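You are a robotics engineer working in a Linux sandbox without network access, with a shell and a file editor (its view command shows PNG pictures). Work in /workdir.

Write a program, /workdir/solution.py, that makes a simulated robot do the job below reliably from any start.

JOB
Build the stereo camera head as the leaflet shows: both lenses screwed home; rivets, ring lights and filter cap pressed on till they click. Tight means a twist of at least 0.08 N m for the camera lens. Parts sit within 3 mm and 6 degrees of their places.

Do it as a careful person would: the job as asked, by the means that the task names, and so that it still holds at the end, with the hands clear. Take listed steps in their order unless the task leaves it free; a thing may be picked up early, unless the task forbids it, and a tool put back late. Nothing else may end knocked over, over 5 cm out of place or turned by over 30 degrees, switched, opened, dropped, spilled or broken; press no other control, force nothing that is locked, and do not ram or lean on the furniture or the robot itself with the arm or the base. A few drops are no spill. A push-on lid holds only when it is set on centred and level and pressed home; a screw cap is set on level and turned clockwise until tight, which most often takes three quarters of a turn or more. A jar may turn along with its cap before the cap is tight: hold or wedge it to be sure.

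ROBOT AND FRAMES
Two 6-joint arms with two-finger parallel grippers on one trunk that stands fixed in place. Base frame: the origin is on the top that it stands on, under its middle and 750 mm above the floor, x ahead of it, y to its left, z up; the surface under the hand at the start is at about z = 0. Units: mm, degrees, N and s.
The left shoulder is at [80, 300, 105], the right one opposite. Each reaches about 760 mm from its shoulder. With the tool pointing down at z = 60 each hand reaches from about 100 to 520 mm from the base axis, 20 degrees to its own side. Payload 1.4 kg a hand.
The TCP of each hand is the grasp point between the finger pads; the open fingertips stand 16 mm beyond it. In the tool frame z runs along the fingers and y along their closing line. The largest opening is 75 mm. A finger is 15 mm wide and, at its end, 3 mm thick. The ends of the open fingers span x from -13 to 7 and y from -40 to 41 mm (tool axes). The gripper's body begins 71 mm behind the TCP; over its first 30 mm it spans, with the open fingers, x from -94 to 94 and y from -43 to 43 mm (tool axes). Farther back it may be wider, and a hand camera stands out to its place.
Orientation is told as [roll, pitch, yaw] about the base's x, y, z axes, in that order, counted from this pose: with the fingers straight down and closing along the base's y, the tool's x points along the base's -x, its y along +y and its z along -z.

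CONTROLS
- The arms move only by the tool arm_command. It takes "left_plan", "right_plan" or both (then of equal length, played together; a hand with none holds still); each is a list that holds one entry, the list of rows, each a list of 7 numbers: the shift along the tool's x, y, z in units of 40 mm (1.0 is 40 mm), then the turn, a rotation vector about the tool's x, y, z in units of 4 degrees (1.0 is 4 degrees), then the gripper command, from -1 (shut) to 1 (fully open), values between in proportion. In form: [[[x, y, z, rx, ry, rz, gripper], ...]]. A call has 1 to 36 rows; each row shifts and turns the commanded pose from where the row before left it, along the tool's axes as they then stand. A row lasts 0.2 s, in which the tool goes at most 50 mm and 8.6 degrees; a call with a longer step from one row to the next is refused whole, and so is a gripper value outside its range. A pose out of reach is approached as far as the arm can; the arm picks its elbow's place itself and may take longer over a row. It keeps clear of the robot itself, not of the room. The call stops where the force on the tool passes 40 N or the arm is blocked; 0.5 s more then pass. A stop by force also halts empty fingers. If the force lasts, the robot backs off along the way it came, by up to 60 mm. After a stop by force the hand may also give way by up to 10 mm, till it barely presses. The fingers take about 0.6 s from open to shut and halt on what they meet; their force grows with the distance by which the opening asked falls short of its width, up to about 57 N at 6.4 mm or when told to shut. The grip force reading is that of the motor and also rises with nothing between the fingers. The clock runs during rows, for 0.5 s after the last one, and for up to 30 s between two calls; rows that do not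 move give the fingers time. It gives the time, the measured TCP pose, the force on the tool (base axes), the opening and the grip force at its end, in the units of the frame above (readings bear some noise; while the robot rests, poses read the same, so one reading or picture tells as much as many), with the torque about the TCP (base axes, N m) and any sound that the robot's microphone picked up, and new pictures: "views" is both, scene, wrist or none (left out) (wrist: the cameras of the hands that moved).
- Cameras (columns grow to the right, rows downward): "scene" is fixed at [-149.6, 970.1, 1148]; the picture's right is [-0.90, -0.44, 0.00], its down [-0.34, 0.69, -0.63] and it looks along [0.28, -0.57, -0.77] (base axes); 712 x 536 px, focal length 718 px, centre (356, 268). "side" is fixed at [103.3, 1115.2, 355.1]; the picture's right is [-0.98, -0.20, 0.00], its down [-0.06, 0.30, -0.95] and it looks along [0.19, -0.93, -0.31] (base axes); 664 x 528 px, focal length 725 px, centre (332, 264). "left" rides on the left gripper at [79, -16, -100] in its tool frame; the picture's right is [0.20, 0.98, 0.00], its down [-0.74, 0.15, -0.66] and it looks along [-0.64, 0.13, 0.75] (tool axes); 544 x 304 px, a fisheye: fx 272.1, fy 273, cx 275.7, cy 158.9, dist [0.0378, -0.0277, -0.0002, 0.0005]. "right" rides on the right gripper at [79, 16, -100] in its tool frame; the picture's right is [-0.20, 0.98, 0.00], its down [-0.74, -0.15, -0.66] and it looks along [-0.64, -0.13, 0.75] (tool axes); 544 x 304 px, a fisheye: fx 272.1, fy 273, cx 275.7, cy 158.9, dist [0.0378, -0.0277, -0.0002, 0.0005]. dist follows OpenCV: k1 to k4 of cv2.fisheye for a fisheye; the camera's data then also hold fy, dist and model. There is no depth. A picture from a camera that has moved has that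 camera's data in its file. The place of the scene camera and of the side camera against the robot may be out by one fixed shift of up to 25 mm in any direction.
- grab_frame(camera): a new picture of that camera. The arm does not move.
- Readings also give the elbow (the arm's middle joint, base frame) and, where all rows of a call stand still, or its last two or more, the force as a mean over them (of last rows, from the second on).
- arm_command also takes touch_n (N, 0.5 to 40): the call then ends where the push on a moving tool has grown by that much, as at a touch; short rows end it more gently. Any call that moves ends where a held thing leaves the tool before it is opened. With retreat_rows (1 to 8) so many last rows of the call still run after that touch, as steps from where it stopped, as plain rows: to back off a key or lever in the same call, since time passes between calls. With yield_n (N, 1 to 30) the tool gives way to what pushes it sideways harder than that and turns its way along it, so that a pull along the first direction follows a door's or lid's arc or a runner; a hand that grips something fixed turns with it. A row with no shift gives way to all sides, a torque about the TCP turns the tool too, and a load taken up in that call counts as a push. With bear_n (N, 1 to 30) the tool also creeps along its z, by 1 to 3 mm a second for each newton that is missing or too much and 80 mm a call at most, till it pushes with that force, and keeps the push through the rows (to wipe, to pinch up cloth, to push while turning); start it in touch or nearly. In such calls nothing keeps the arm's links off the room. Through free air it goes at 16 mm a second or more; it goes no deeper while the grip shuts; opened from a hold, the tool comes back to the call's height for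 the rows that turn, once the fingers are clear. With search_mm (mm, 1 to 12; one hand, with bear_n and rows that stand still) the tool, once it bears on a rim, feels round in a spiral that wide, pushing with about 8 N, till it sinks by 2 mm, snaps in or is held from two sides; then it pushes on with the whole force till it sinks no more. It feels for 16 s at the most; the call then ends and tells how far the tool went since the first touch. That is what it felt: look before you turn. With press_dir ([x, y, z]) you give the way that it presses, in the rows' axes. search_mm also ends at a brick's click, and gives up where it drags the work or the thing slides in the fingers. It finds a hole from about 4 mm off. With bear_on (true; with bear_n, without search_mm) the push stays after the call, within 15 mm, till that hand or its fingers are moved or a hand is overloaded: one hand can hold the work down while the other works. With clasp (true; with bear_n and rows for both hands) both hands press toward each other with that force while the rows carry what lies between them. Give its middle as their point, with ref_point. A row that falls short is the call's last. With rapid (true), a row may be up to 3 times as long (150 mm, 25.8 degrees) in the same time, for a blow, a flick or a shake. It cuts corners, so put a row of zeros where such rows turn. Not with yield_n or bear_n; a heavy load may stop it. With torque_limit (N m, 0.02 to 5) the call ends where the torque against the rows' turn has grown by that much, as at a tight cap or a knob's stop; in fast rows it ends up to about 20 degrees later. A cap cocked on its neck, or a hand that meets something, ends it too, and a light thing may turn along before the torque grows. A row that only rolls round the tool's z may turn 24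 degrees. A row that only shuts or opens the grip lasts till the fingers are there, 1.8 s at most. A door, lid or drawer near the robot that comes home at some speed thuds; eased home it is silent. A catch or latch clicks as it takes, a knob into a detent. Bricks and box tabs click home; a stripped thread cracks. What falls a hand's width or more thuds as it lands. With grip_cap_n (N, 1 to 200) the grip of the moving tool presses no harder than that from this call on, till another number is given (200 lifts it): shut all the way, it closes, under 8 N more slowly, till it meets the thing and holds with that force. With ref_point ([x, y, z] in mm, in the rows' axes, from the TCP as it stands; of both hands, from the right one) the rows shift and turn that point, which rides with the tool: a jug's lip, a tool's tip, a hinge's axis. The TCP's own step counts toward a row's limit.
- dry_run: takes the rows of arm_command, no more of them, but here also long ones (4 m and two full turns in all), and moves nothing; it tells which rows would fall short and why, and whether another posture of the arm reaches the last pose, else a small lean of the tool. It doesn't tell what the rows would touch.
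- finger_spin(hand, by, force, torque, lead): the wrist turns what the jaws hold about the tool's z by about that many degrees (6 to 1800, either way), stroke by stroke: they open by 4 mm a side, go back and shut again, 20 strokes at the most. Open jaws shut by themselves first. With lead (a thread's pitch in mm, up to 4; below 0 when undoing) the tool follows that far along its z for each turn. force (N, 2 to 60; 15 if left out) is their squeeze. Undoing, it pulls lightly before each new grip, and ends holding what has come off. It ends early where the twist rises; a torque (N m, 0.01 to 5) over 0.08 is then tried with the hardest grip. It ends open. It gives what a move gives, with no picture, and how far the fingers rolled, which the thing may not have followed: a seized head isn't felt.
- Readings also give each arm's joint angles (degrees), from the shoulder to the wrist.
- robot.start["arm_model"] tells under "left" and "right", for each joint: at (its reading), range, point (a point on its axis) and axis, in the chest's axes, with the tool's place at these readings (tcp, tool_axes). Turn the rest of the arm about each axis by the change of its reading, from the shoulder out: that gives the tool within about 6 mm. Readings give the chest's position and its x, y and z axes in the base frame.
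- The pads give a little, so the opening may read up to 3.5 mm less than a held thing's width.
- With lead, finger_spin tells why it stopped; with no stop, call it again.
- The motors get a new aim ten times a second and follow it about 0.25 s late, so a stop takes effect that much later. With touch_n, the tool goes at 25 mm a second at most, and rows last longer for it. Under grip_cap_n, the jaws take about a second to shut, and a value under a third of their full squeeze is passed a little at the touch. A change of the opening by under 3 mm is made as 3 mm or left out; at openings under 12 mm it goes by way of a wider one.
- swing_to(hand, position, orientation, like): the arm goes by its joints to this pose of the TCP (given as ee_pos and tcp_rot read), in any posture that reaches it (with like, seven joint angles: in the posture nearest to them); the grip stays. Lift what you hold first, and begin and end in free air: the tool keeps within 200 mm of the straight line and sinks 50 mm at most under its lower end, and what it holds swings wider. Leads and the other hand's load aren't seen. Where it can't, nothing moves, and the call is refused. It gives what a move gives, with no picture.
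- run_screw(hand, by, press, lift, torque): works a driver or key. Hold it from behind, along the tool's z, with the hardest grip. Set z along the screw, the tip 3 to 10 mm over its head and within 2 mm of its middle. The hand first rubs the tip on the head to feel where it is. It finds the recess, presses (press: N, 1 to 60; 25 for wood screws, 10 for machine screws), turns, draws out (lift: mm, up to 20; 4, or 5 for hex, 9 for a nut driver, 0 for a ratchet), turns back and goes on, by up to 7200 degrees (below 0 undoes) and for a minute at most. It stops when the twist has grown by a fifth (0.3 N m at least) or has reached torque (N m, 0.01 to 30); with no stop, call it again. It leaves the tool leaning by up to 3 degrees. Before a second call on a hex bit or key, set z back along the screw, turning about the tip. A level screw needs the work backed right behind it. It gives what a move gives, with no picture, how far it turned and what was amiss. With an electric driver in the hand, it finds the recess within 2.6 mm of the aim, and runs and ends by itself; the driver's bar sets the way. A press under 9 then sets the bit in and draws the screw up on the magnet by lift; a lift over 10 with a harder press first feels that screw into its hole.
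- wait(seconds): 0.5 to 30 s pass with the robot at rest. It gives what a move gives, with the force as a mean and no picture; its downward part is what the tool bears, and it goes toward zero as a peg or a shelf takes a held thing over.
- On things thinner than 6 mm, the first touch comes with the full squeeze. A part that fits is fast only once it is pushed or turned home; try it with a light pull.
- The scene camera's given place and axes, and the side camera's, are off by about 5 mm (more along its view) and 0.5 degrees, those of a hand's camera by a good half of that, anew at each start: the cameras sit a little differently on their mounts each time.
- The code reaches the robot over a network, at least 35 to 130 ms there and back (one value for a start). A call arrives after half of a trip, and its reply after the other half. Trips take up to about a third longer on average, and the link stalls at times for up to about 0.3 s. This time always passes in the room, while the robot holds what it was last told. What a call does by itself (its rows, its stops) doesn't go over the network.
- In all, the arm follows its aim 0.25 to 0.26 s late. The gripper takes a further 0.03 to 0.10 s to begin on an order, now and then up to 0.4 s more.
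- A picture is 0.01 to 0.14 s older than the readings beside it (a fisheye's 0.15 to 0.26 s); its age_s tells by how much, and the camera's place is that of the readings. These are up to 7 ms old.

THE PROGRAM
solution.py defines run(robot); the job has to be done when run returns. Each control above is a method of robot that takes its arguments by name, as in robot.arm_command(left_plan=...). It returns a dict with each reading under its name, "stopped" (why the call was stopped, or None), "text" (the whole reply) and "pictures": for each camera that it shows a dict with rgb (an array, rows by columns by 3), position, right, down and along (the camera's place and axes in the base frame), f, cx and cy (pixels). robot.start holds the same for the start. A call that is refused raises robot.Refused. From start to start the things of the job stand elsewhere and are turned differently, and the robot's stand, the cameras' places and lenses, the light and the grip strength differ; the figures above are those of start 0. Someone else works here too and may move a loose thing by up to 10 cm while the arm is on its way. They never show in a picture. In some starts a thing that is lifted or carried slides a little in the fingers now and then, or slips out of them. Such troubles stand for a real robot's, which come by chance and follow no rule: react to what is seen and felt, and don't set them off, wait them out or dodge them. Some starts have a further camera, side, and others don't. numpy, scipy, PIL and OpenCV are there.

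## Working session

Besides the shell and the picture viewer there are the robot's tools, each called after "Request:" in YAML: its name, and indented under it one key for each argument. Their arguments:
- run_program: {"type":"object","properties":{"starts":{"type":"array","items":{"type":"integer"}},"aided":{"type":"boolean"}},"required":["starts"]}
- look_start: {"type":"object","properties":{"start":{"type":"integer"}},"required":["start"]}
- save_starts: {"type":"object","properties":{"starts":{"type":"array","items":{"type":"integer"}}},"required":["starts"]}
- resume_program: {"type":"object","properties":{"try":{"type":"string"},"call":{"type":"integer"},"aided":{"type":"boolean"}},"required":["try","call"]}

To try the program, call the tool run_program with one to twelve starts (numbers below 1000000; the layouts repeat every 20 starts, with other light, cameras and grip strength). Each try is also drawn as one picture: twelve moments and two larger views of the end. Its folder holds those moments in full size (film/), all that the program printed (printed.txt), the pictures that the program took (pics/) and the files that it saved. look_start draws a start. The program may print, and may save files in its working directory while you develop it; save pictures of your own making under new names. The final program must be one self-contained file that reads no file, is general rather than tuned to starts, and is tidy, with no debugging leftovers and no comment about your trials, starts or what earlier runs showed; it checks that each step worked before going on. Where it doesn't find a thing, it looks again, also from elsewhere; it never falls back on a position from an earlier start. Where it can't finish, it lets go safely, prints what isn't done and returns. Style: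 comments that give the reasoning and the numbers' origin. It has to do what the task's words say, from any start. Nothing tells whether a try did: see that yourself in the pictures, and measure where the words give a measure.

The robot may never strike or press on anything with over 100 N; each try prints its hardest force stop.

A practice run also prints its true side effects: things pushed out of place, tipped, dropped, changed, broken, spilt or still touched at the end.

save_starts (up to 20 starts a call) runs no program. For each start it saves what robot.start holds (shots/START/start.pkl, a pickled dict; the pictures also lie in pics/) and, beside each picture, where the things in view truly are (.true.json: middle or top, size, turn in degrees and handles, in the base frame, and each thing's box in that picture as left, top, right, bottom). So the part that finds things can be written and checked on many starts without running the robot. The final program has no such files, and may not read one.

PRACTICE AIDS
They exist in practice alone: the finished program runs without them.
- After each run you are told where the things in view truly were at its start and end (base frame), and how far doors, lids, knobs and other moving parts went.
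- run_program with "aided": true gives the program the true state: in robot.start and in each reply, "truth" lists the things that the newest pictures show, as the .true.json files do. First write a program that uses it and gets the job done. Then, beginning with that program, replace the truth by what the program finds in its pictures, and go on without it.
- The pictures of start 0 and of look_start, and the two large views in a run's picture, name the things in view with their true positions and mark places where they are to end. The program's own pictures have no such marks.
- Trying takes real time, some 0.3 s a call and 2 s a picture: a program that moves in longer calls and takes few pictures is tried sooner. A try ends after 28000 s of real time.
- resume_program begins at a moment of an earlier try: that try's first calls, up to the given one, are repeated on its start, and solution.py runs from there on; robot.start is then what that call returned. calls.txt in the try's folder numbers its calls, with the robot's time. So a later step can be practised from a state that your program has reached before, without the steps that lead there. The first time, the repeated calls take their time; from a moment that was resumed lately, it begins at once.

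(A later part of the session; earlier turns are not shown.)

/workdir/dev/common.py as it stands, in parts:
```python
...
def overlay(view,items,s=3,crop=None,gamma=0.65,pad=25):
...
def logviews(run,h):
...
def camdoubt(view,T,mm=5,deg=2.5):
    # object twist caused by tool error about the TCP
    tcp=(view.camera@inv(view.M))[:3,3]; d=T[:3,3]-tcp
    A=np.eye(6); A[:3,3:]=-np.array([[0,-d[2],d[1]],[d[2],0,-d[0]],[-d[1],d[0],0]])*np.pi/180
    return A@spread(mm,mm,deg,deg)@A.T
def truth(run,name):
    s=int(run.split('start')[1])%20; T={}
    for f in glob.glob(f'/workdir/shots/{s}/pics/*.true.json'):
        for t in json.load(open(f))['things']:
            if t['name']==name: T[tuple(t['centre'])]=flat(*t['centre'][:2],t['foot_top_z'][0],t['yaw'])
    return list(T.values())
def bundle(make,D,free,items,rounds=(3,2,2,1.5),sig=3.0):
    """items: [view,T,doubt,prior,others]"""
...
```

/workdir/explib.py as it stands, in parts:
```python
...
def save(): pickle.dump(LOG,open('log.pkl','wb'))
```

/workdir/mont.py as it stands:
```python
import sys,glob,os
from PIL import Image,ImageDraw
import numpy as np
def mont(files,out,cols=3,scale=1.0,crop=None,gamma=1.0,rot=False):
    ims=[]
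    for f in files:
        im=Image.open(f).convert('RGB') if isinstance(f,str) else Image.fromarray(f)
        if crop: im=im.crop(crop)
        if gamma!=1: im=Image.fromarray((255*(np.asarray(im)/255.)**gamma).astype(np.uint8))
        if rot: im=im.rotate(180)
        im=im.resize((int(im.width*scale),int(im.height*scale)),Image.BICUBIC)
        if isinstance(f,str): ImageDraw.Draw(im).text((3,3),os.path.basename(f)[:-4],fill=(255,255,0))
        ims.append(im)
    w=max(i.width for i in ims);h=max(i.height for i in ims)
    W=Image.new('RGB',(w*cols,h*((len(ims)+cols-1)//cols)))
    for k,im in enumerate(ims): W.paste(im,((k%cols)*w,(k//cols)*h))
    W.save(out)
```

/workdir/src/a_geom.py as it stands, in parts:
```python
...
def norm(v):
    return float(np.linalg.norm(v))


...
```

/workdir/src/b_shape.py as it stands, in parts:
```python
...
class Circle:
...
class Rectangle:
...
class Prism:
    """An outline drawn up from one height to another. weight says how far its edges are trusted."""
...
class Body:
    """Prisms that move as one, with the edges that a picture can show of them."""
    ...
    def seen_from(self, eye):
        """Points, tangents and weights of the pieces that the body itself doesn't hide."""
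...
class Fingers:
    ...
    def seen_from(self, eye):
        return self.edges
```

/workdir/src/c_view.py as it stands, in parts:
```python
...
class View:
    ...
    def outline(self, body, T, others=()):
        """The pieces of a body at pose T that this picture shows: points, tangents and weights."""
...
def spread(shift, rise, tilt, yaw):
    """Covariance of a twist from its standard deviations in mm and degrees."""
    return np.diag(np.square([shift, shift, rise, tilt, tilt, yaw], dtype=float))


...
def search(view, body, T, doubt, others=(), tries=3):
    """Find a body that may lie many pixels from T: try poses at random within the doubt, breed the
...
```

View /workdir/tmp/a.png

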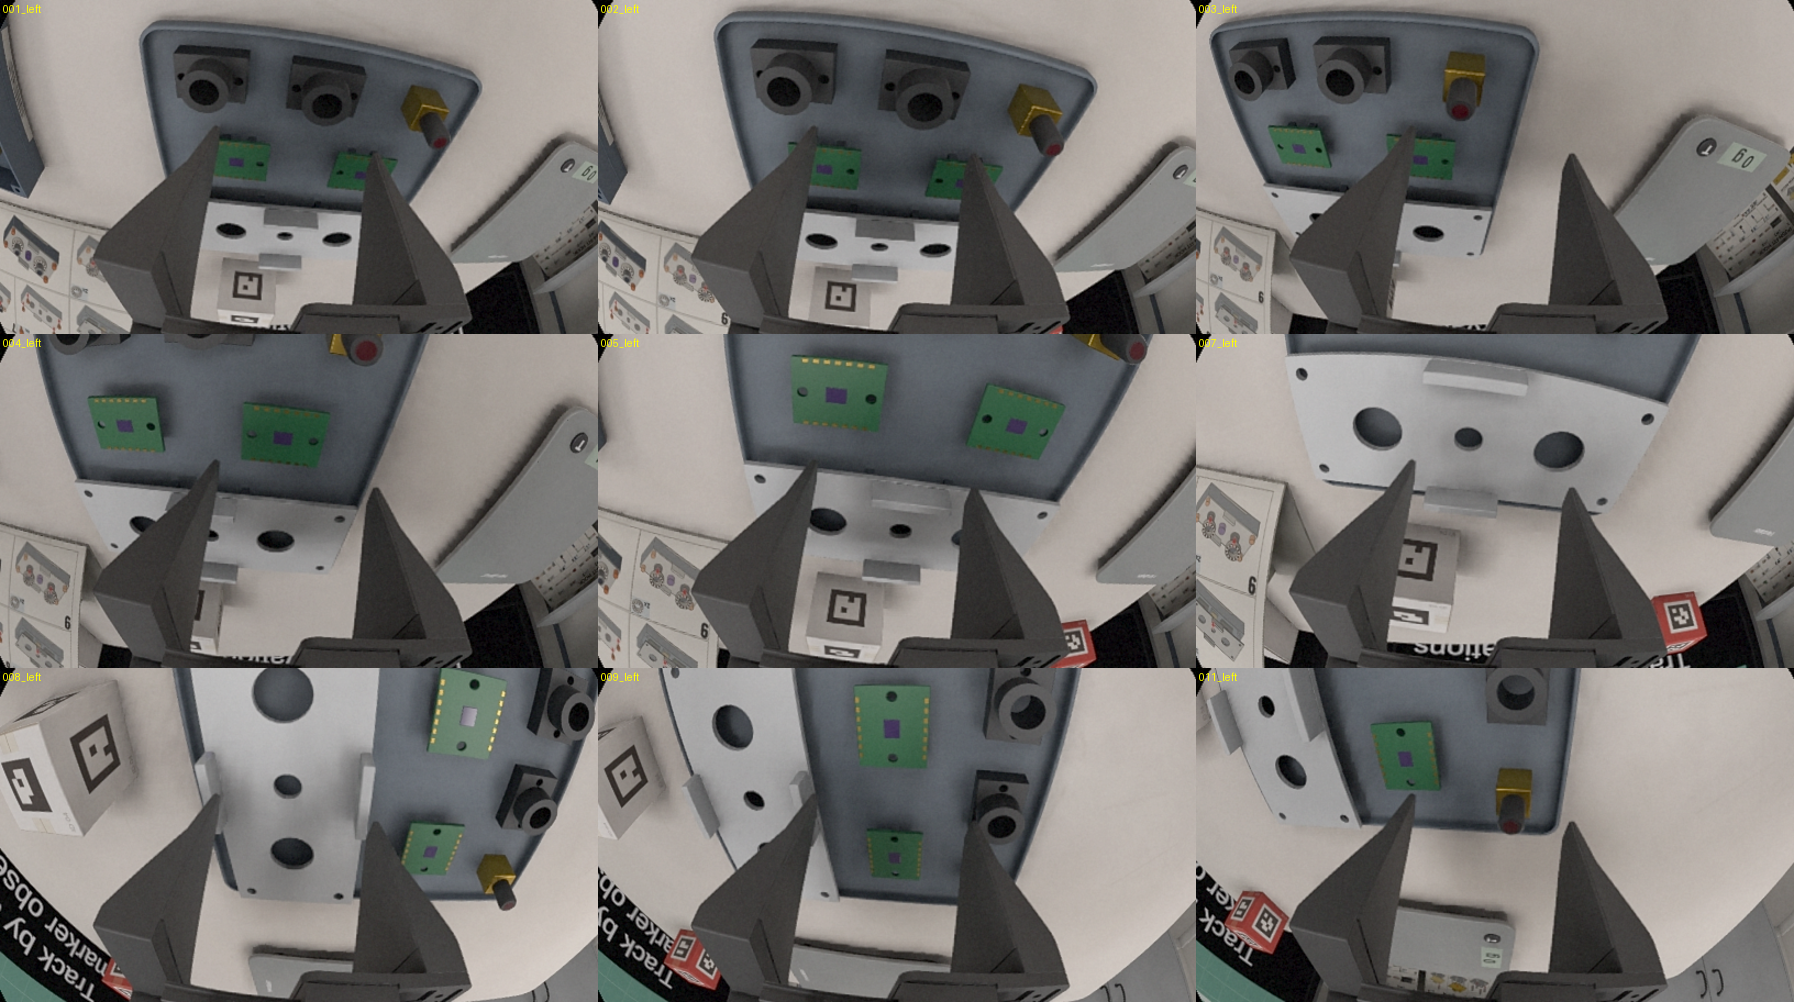

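View /workdir/tmp/b.png

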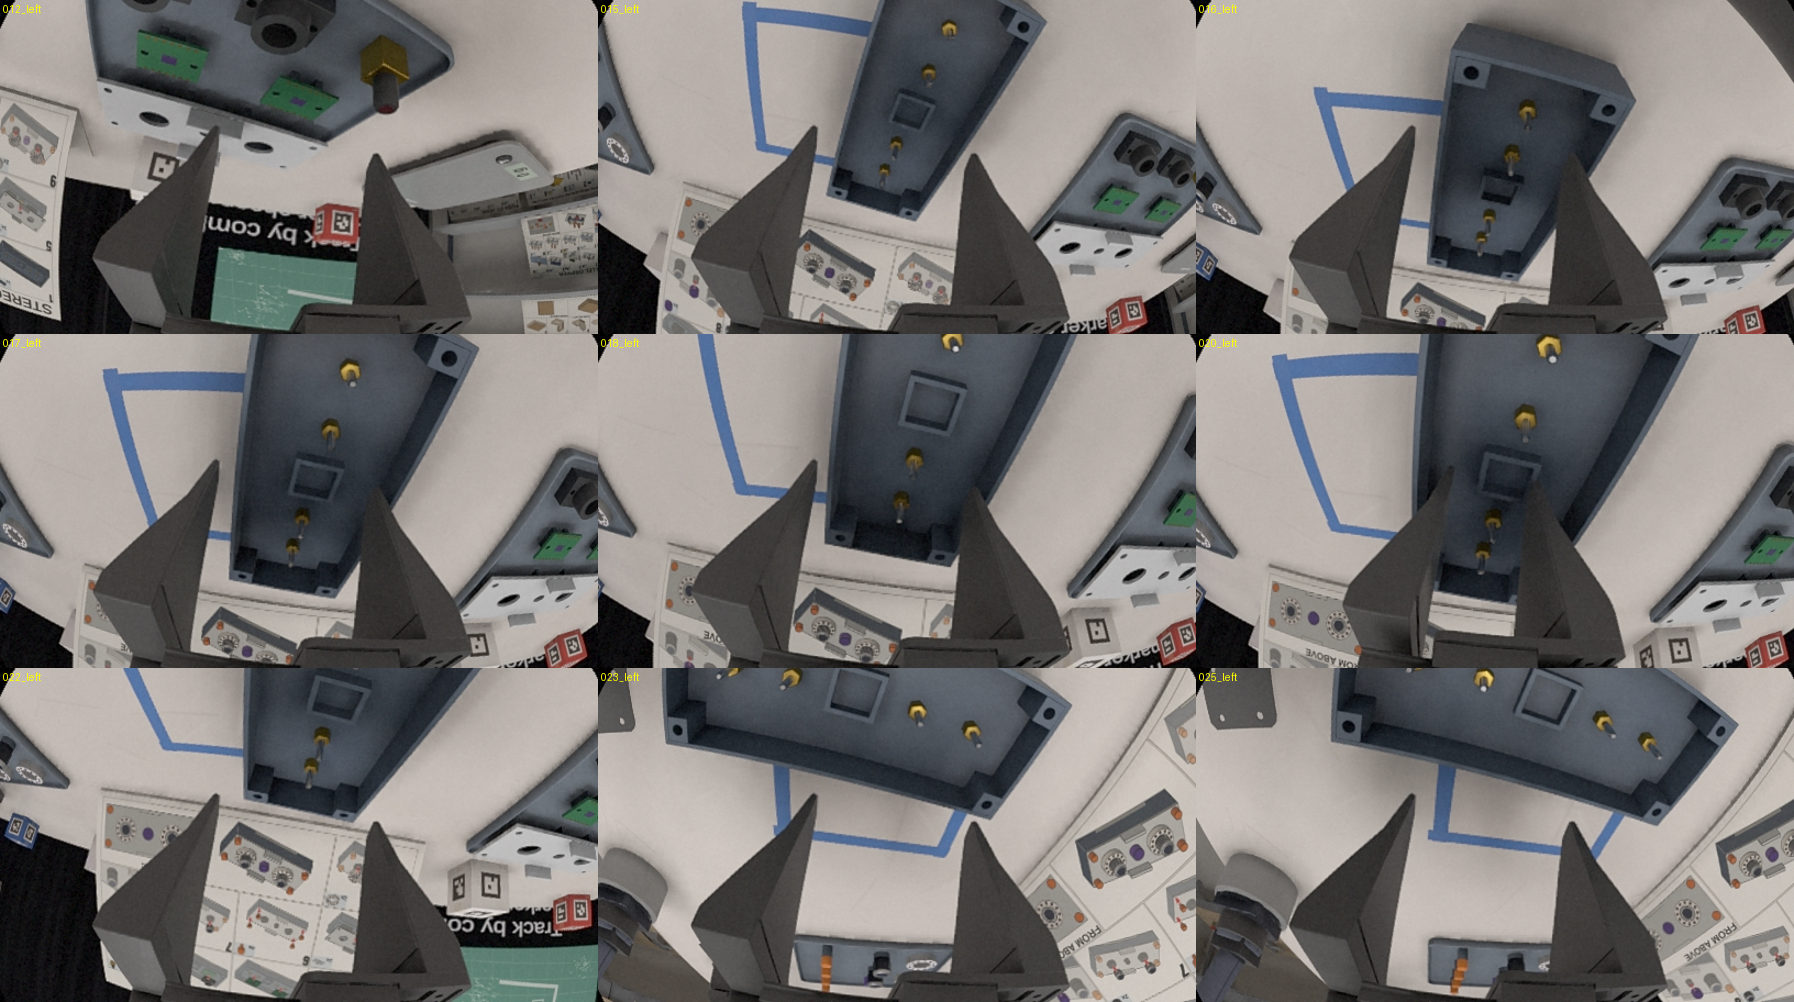

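View /workdir/tmp/c.png

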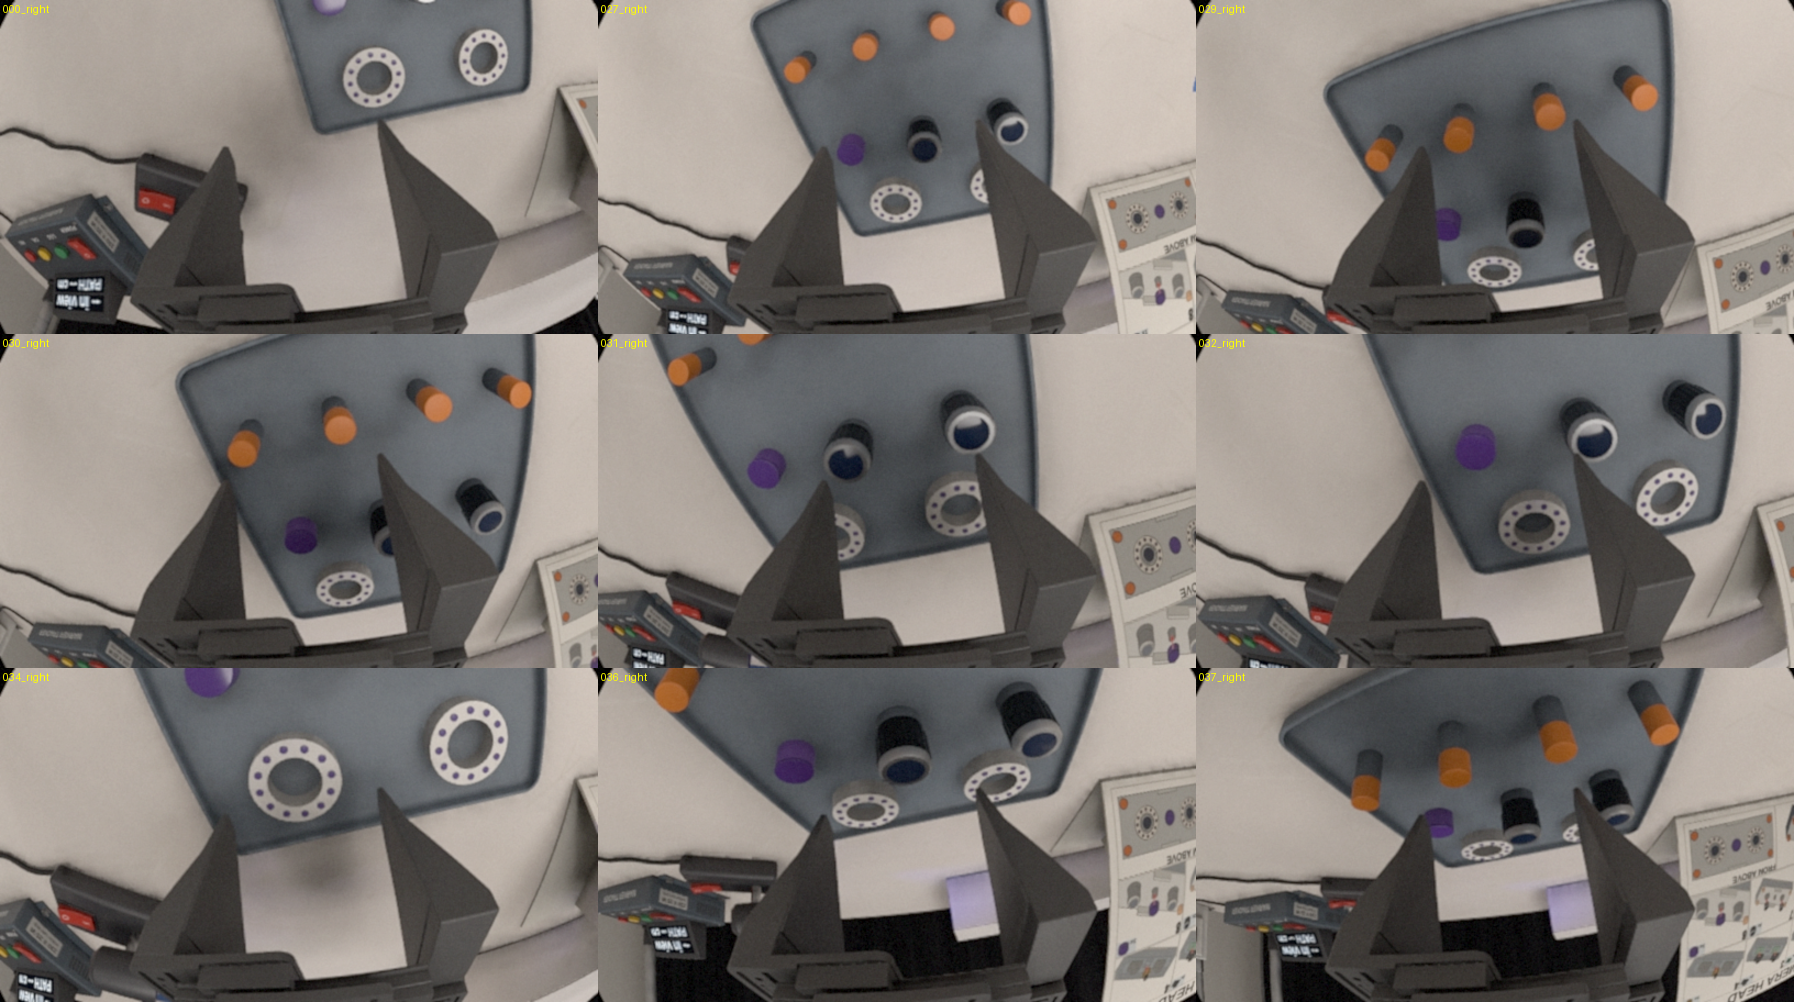

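View /workdir/start0/pics/000_scene.png

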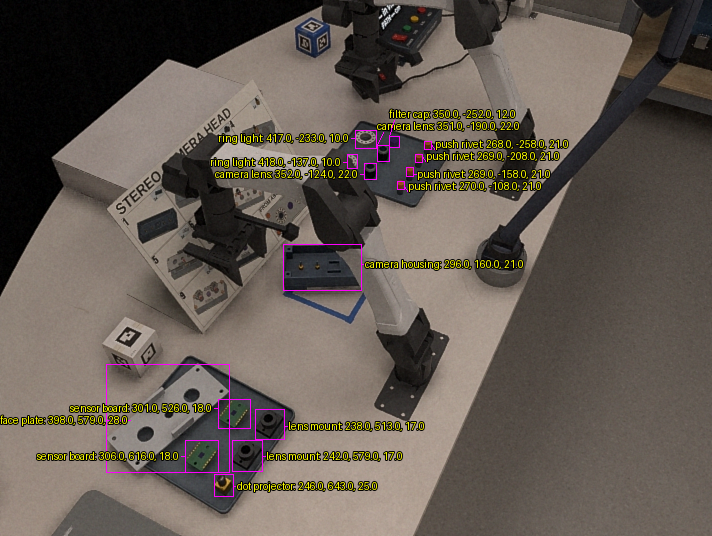

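```bash
cd /workdir; python -c "
from mont import *
P='runs/004_start4/pics/%s.png'
def c(n,box): 
    im=Image.open(P%n).convert('RGB').crop(box); return np.asarray(im)
L=[c('002_left',(120,20,250,120)),c('002_left',(330,60,460,160)),c('009_left',(310,0,440,100)),c('012_left',(200,0,330,100)),c('012_left',(300,20,430,120)),c('005_left',(150,10,280,110)),c('008_left',(130,40,260,140)),c('008_left',(260,60,390,160)),c('007_left',(150,10,280,110))]
mont(L,'tmp/a.png',3,4.5,gamma=0.55)
L=[c('036_right',(130,20,260,120)),c('036_right',(230,20,360,120)),c('037_right',(190,20,320,120)),c('034_right',(200,50,330,150)),c('031_right',(190,60,320,160)),c('032_right',(220,70,350,170))]
mont(L,'tmp/b.png',3,4.5,gamma=0.55)
"
```

```text
(no output)
```

View /workdir/tmp/a.png

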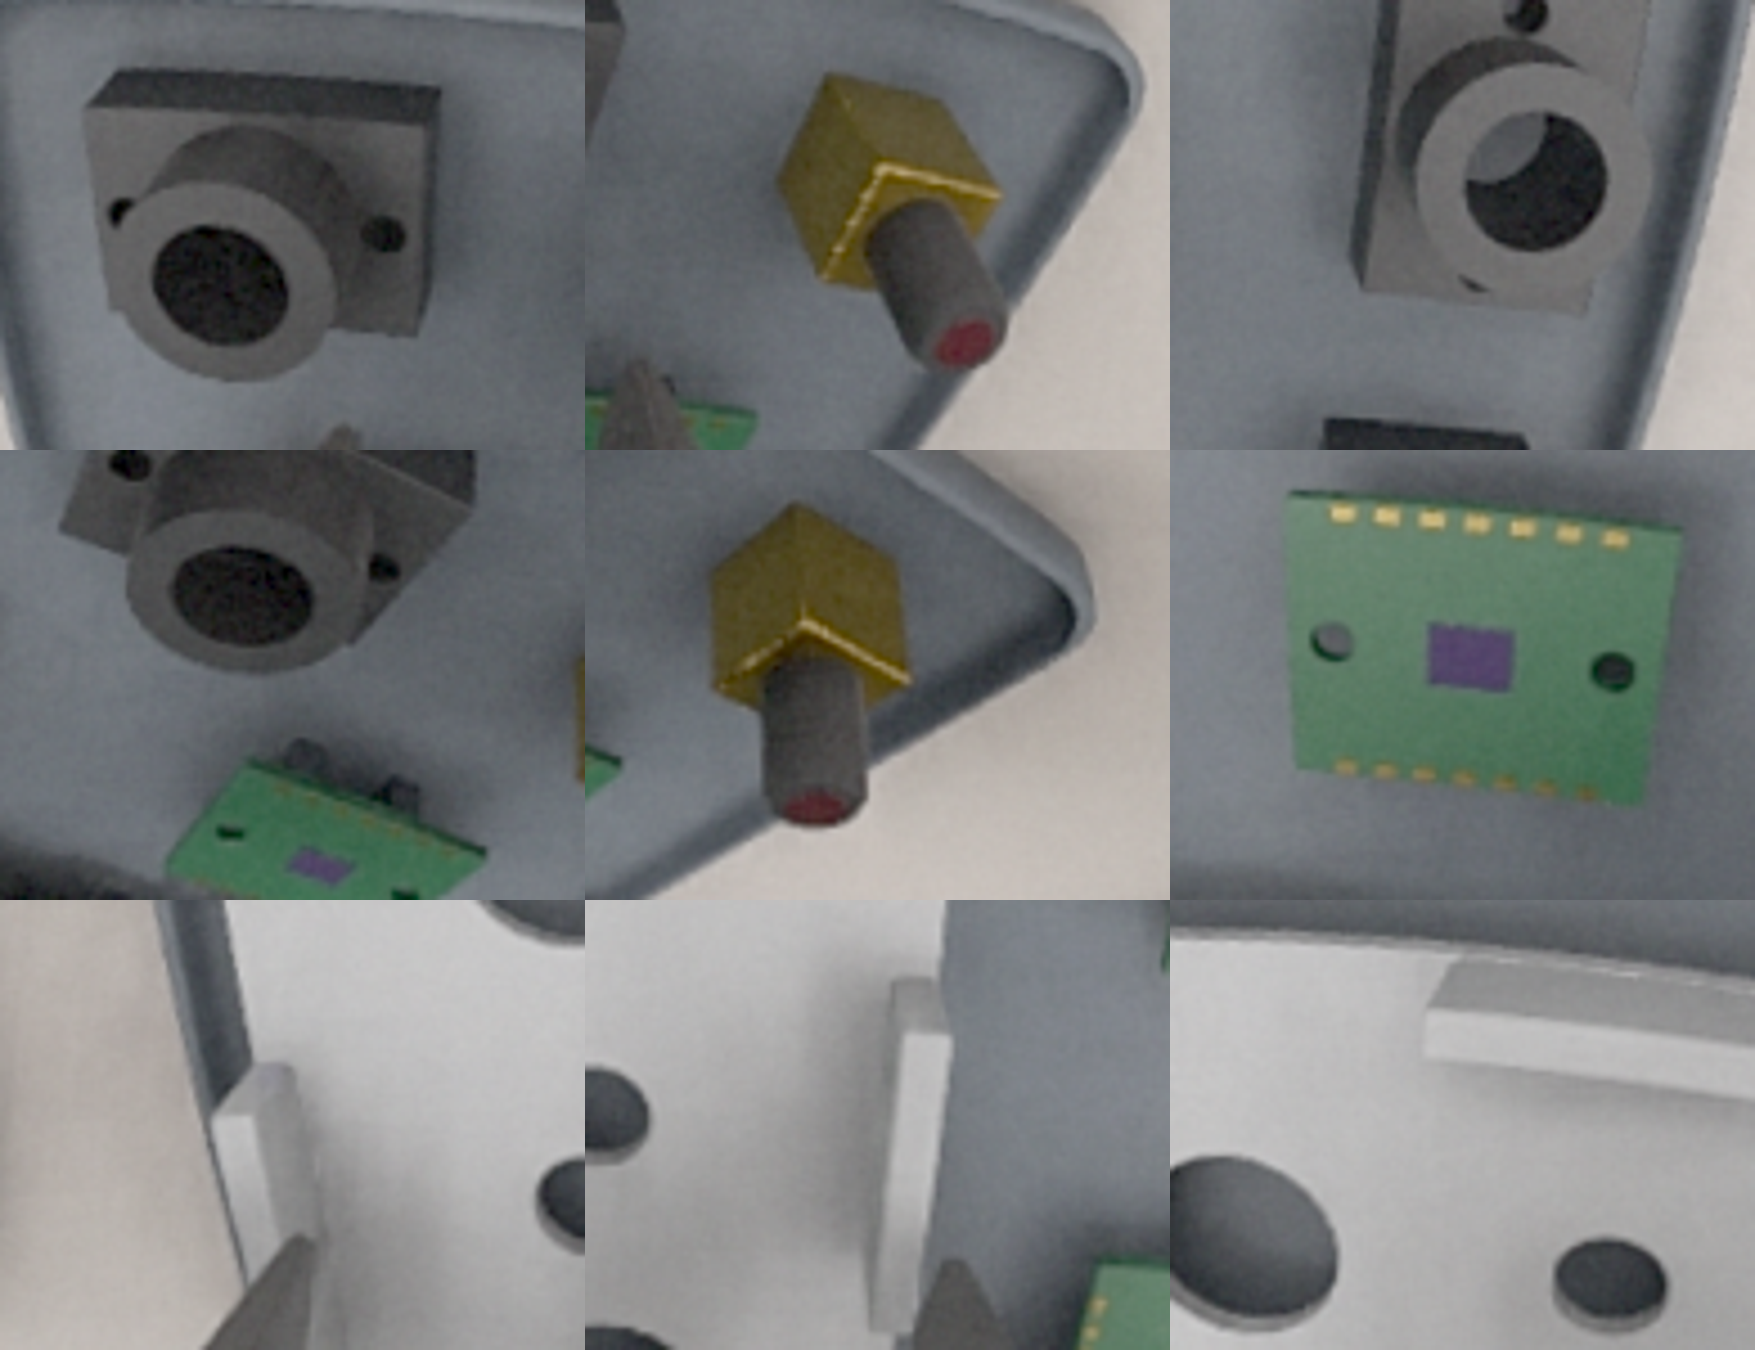

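View /workdir/tmp/b.png

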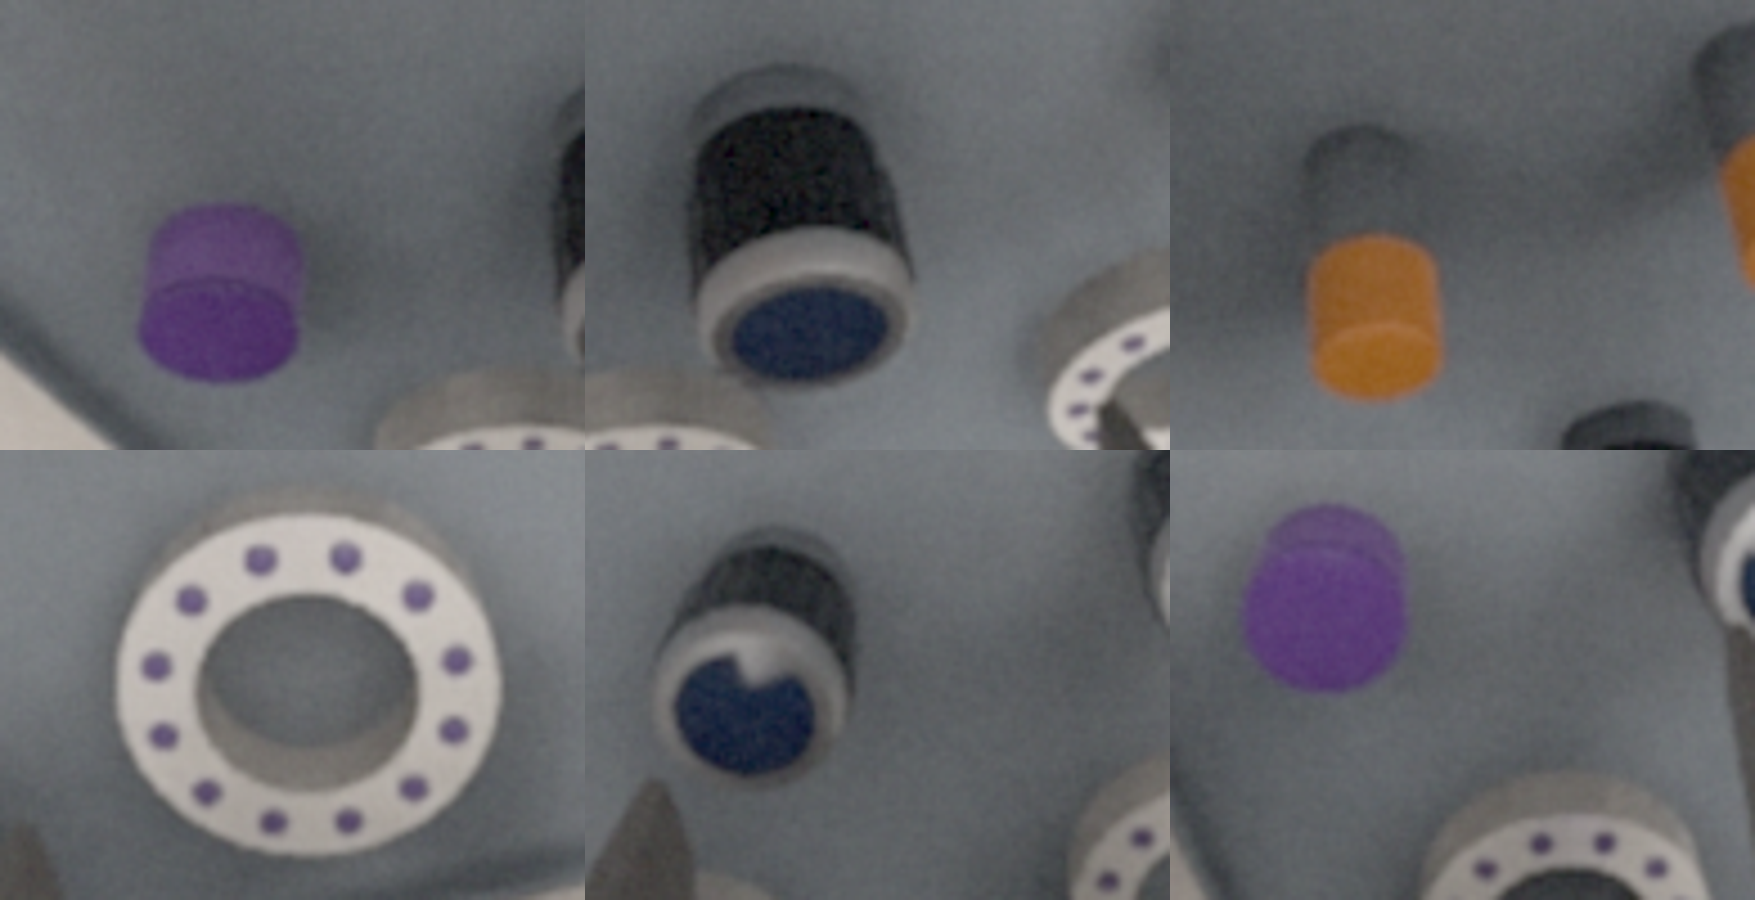

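```bash
cd /workdir/dev; cat > m3.py <<'E'
from common import *
def board(d): return Body([Prism(Rectangle(44,36),0,d['t'],[Circle(d['hd'],s*d['hx'],0) for s in(1,-1)]),Prism(Rectangle(d['sl'],d['sw']),d['t'],d['t']+0.15)])
def mount(d): return Body([Prism(Rectangle(42,30),0,d['b'],[Circle(d['hd'],s*d['hx'],0) for s in(1,-1)]+[Circle(d['bore'])]),Prism(Circle(d['od']),d['b'],d['top'],[Circle(d['bore'])])])
def proj(d): return Body([Prism(Rectangle(20,20),0,d['b']),Prism(Circle(d['nd']),d['b'],d['nt']),Prism(Circle(d['rd']),d['nt'],42)])
def plate(d):
    H=[Circle(d['ld'],s*d['lx'],0) for s in(1,-1)]+[Circle(d['cd'])]+[Circle(d['hd'],a*d['hx'],b*d['hy']) for a in(1,-1) for b in(1,-1)]
    return Body([Prism(Rectangle(200,86),0,d['t'],H)]+[Prism(Rectangle(d['tl'],d['tw'],0,s*d['ty']),d['t'],d['top']) for s in(1,-1)])
def rivet(d): return Body([Prism(Circle(15),d['h0'],29)])
def lens(d): return Body([Prism(Circle(d['d1']),d['z0'],d['z1']),Prism(Circle(d['d2']),d['z1'],d['z2']),Prism(Circle(d['d3']),d['z2'],31.8),Prism(Circle(d['g']),31.8,32)])
def cap(d): return Body([Prism(Circle(23),0,d['h'])])
def ring(d): return Body([Prism(Circle(d['od']),0,d['h'],[Circle(d['id'])])]+[Prism(Circle(d['dd'],d['dr']*math.cos(a),d['dr']*math.sin(a)),d['h'],d['h']+.2) for a in np.radians(np.arange(12)*30)])
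P={'sensor board':(board,dict(t=2.5,hd=5,hx=16.5,sl=10,sw=8),'left'),
'lens mount':(mount,dict(b=10,hd=5,hx=16.5,bore=16,od=27,top=26),'left'),
'dot projector':(proj,dict(b=20,nd=14,nt=41,rd=9),'left'),
'face plate':(plate,dict(t=3,ld=32,lx=50,cd=16,hd=8,hx=90,hy=33,tl=48,tw=6,ty=39,top=20),'left'),
'push rivet':(rivet,dict(h0=15),'right'),
'camera lens':(lens,dict(d1=25,d2=27,d3=25,z0=8,z1=17,z2=27,g=19),'right'),
'filter cap':(cap,dict(h=15),'right'),
'ring light':(ring,dict(od=46,id=27,h=11.8,dd=3.6,dr=18.3),'right')}
if __name__=='__main__':
  for name in sys.argv[1:]:
    make,D,h=P[name]; B=make(D); items=[];S=[]
    for run in ['004_start4','005_start0','005_start12','005_start7','005_start14']:
        vs,ms=logviews(run,h)
        for T in truth(run,name):
            for v in vs:
                n=len(v.outline(B,T)[0]); eye=(inv(T)@v.camera)[:3,3]
                if n<0.7*len(B.seen_from(eye)[0]) or norm(eye)>(300 if name=='face plate' else 215): continue
                d=camdoubt(v,T)+spread(.1,.1,.1,12 if name=='ring light' else .1); f=search(v,B,T,d); items.append([v,f.pose,d,T,()]);S.append(f.share)
    print(name,np.round(S,2)); good=[i for i,s in zip(items,S) if s>np.median(S)-0.1]
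    D=bundle(make,D,list(D),good,(3,2,2,1.5,1.5)); B=make(D)
    good.sort(key=lambda i:norm((inv(i[1])@i[0].camera)[:3,3]))
    mont([overlay(i[0],[(B,i[1])],3 if name=='face plate' else 5,'auto',pad=6) for i in good[:4]],'/workdir/tmp/%s.png'%name.split()[-1],2 if name=='face plate' else 4,1)
E
python m3.py 'sensor board' 'lens mount' 'dot projector' 'face plate' 'push rivet' 'camera lens' 'filter cap' 'ring light'; cd ..; python -c "
from mont import *
ims=[Image.open('tmp/%s.png'%n) for n in ['board','mount','projector','rivet','lens','cap','light']]
W=Image.new('RGB',(max(i.width for i in ims),sum(i.height for i in ims)));y=0
for i in ims: W.paste(i,(0,y)); y+=i.height
print(W.size); W.thumbnail((1900,1900)); W.save('tmp/a.png')"
```

```text
sensor board [0.79 0.84 0.72 0.78 0.76 0.75 0.74 0.78 0.78 0.76 0.72 0.79 0.81]
t=2.44(0.07) hd=5.16(0.06) hx=16.54(0.04) sl=9.99(0.08) sw=7.97(0.10) share 0.77
lens mount [0.68 0.66 0.69 0.75 0.68 0.65 0.65 0.63 0.64 0.72]
b=11.67(0.12) hd=5.29(0.08) hx=16.60(0.06) bore=16.43(0.06) od=26.97(0.06) top=25.99(0.16) share 0.82
dot projector [0.61 0.59 0.65 0.68 0.59]
b=21.30(0.12) nd=13.72(0.10) nt=40.02(0.18) rd=8.84(0.18) share 0.68
face plate [0.58 0.49 0.49 0.6  0.53 0.53]
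t=3.48(0.05) ld=28.43(0.06) lx=50.08(0.04) cd=15.33(0.10) hd=7.15(0.08) hx=90.67(0.07) hy=32.47(0.06) tl=43.95(0.12) tw=5.61(0.06) ty=40.12(0.04) top=19.07(0.07) share 0.78
push rivet [0.91 0.91 0.84 0.88 0.92 0.78 0.82 0.92 0.73 0.91 0.91 0.91 0.77 0.94 0.95 0.94 0.95]
h0=16.04(0.16) share 0.93
camera lens [0.63 0.65 0.56 0.61 0.66 0.52]
d1=24.43(0.46) d2=26.28(0.36) d3=23.21(0.32) z0=6.16(0.45) z1=11.84(0.48) z2=27.28(0.14) g=18.21(0.25) share 0.68
filter cap [0.87 0.83 0.77]
h=14.57(0.31) share 0.82
ring light [0.9  0.9  0.9  0.89]
od=47.76(0.61) id=28.07(0.36) h=11.70(0.20) dd=3.87(0.06) dr=19.11(0.25) share 0.91
(2104, 2659)
```

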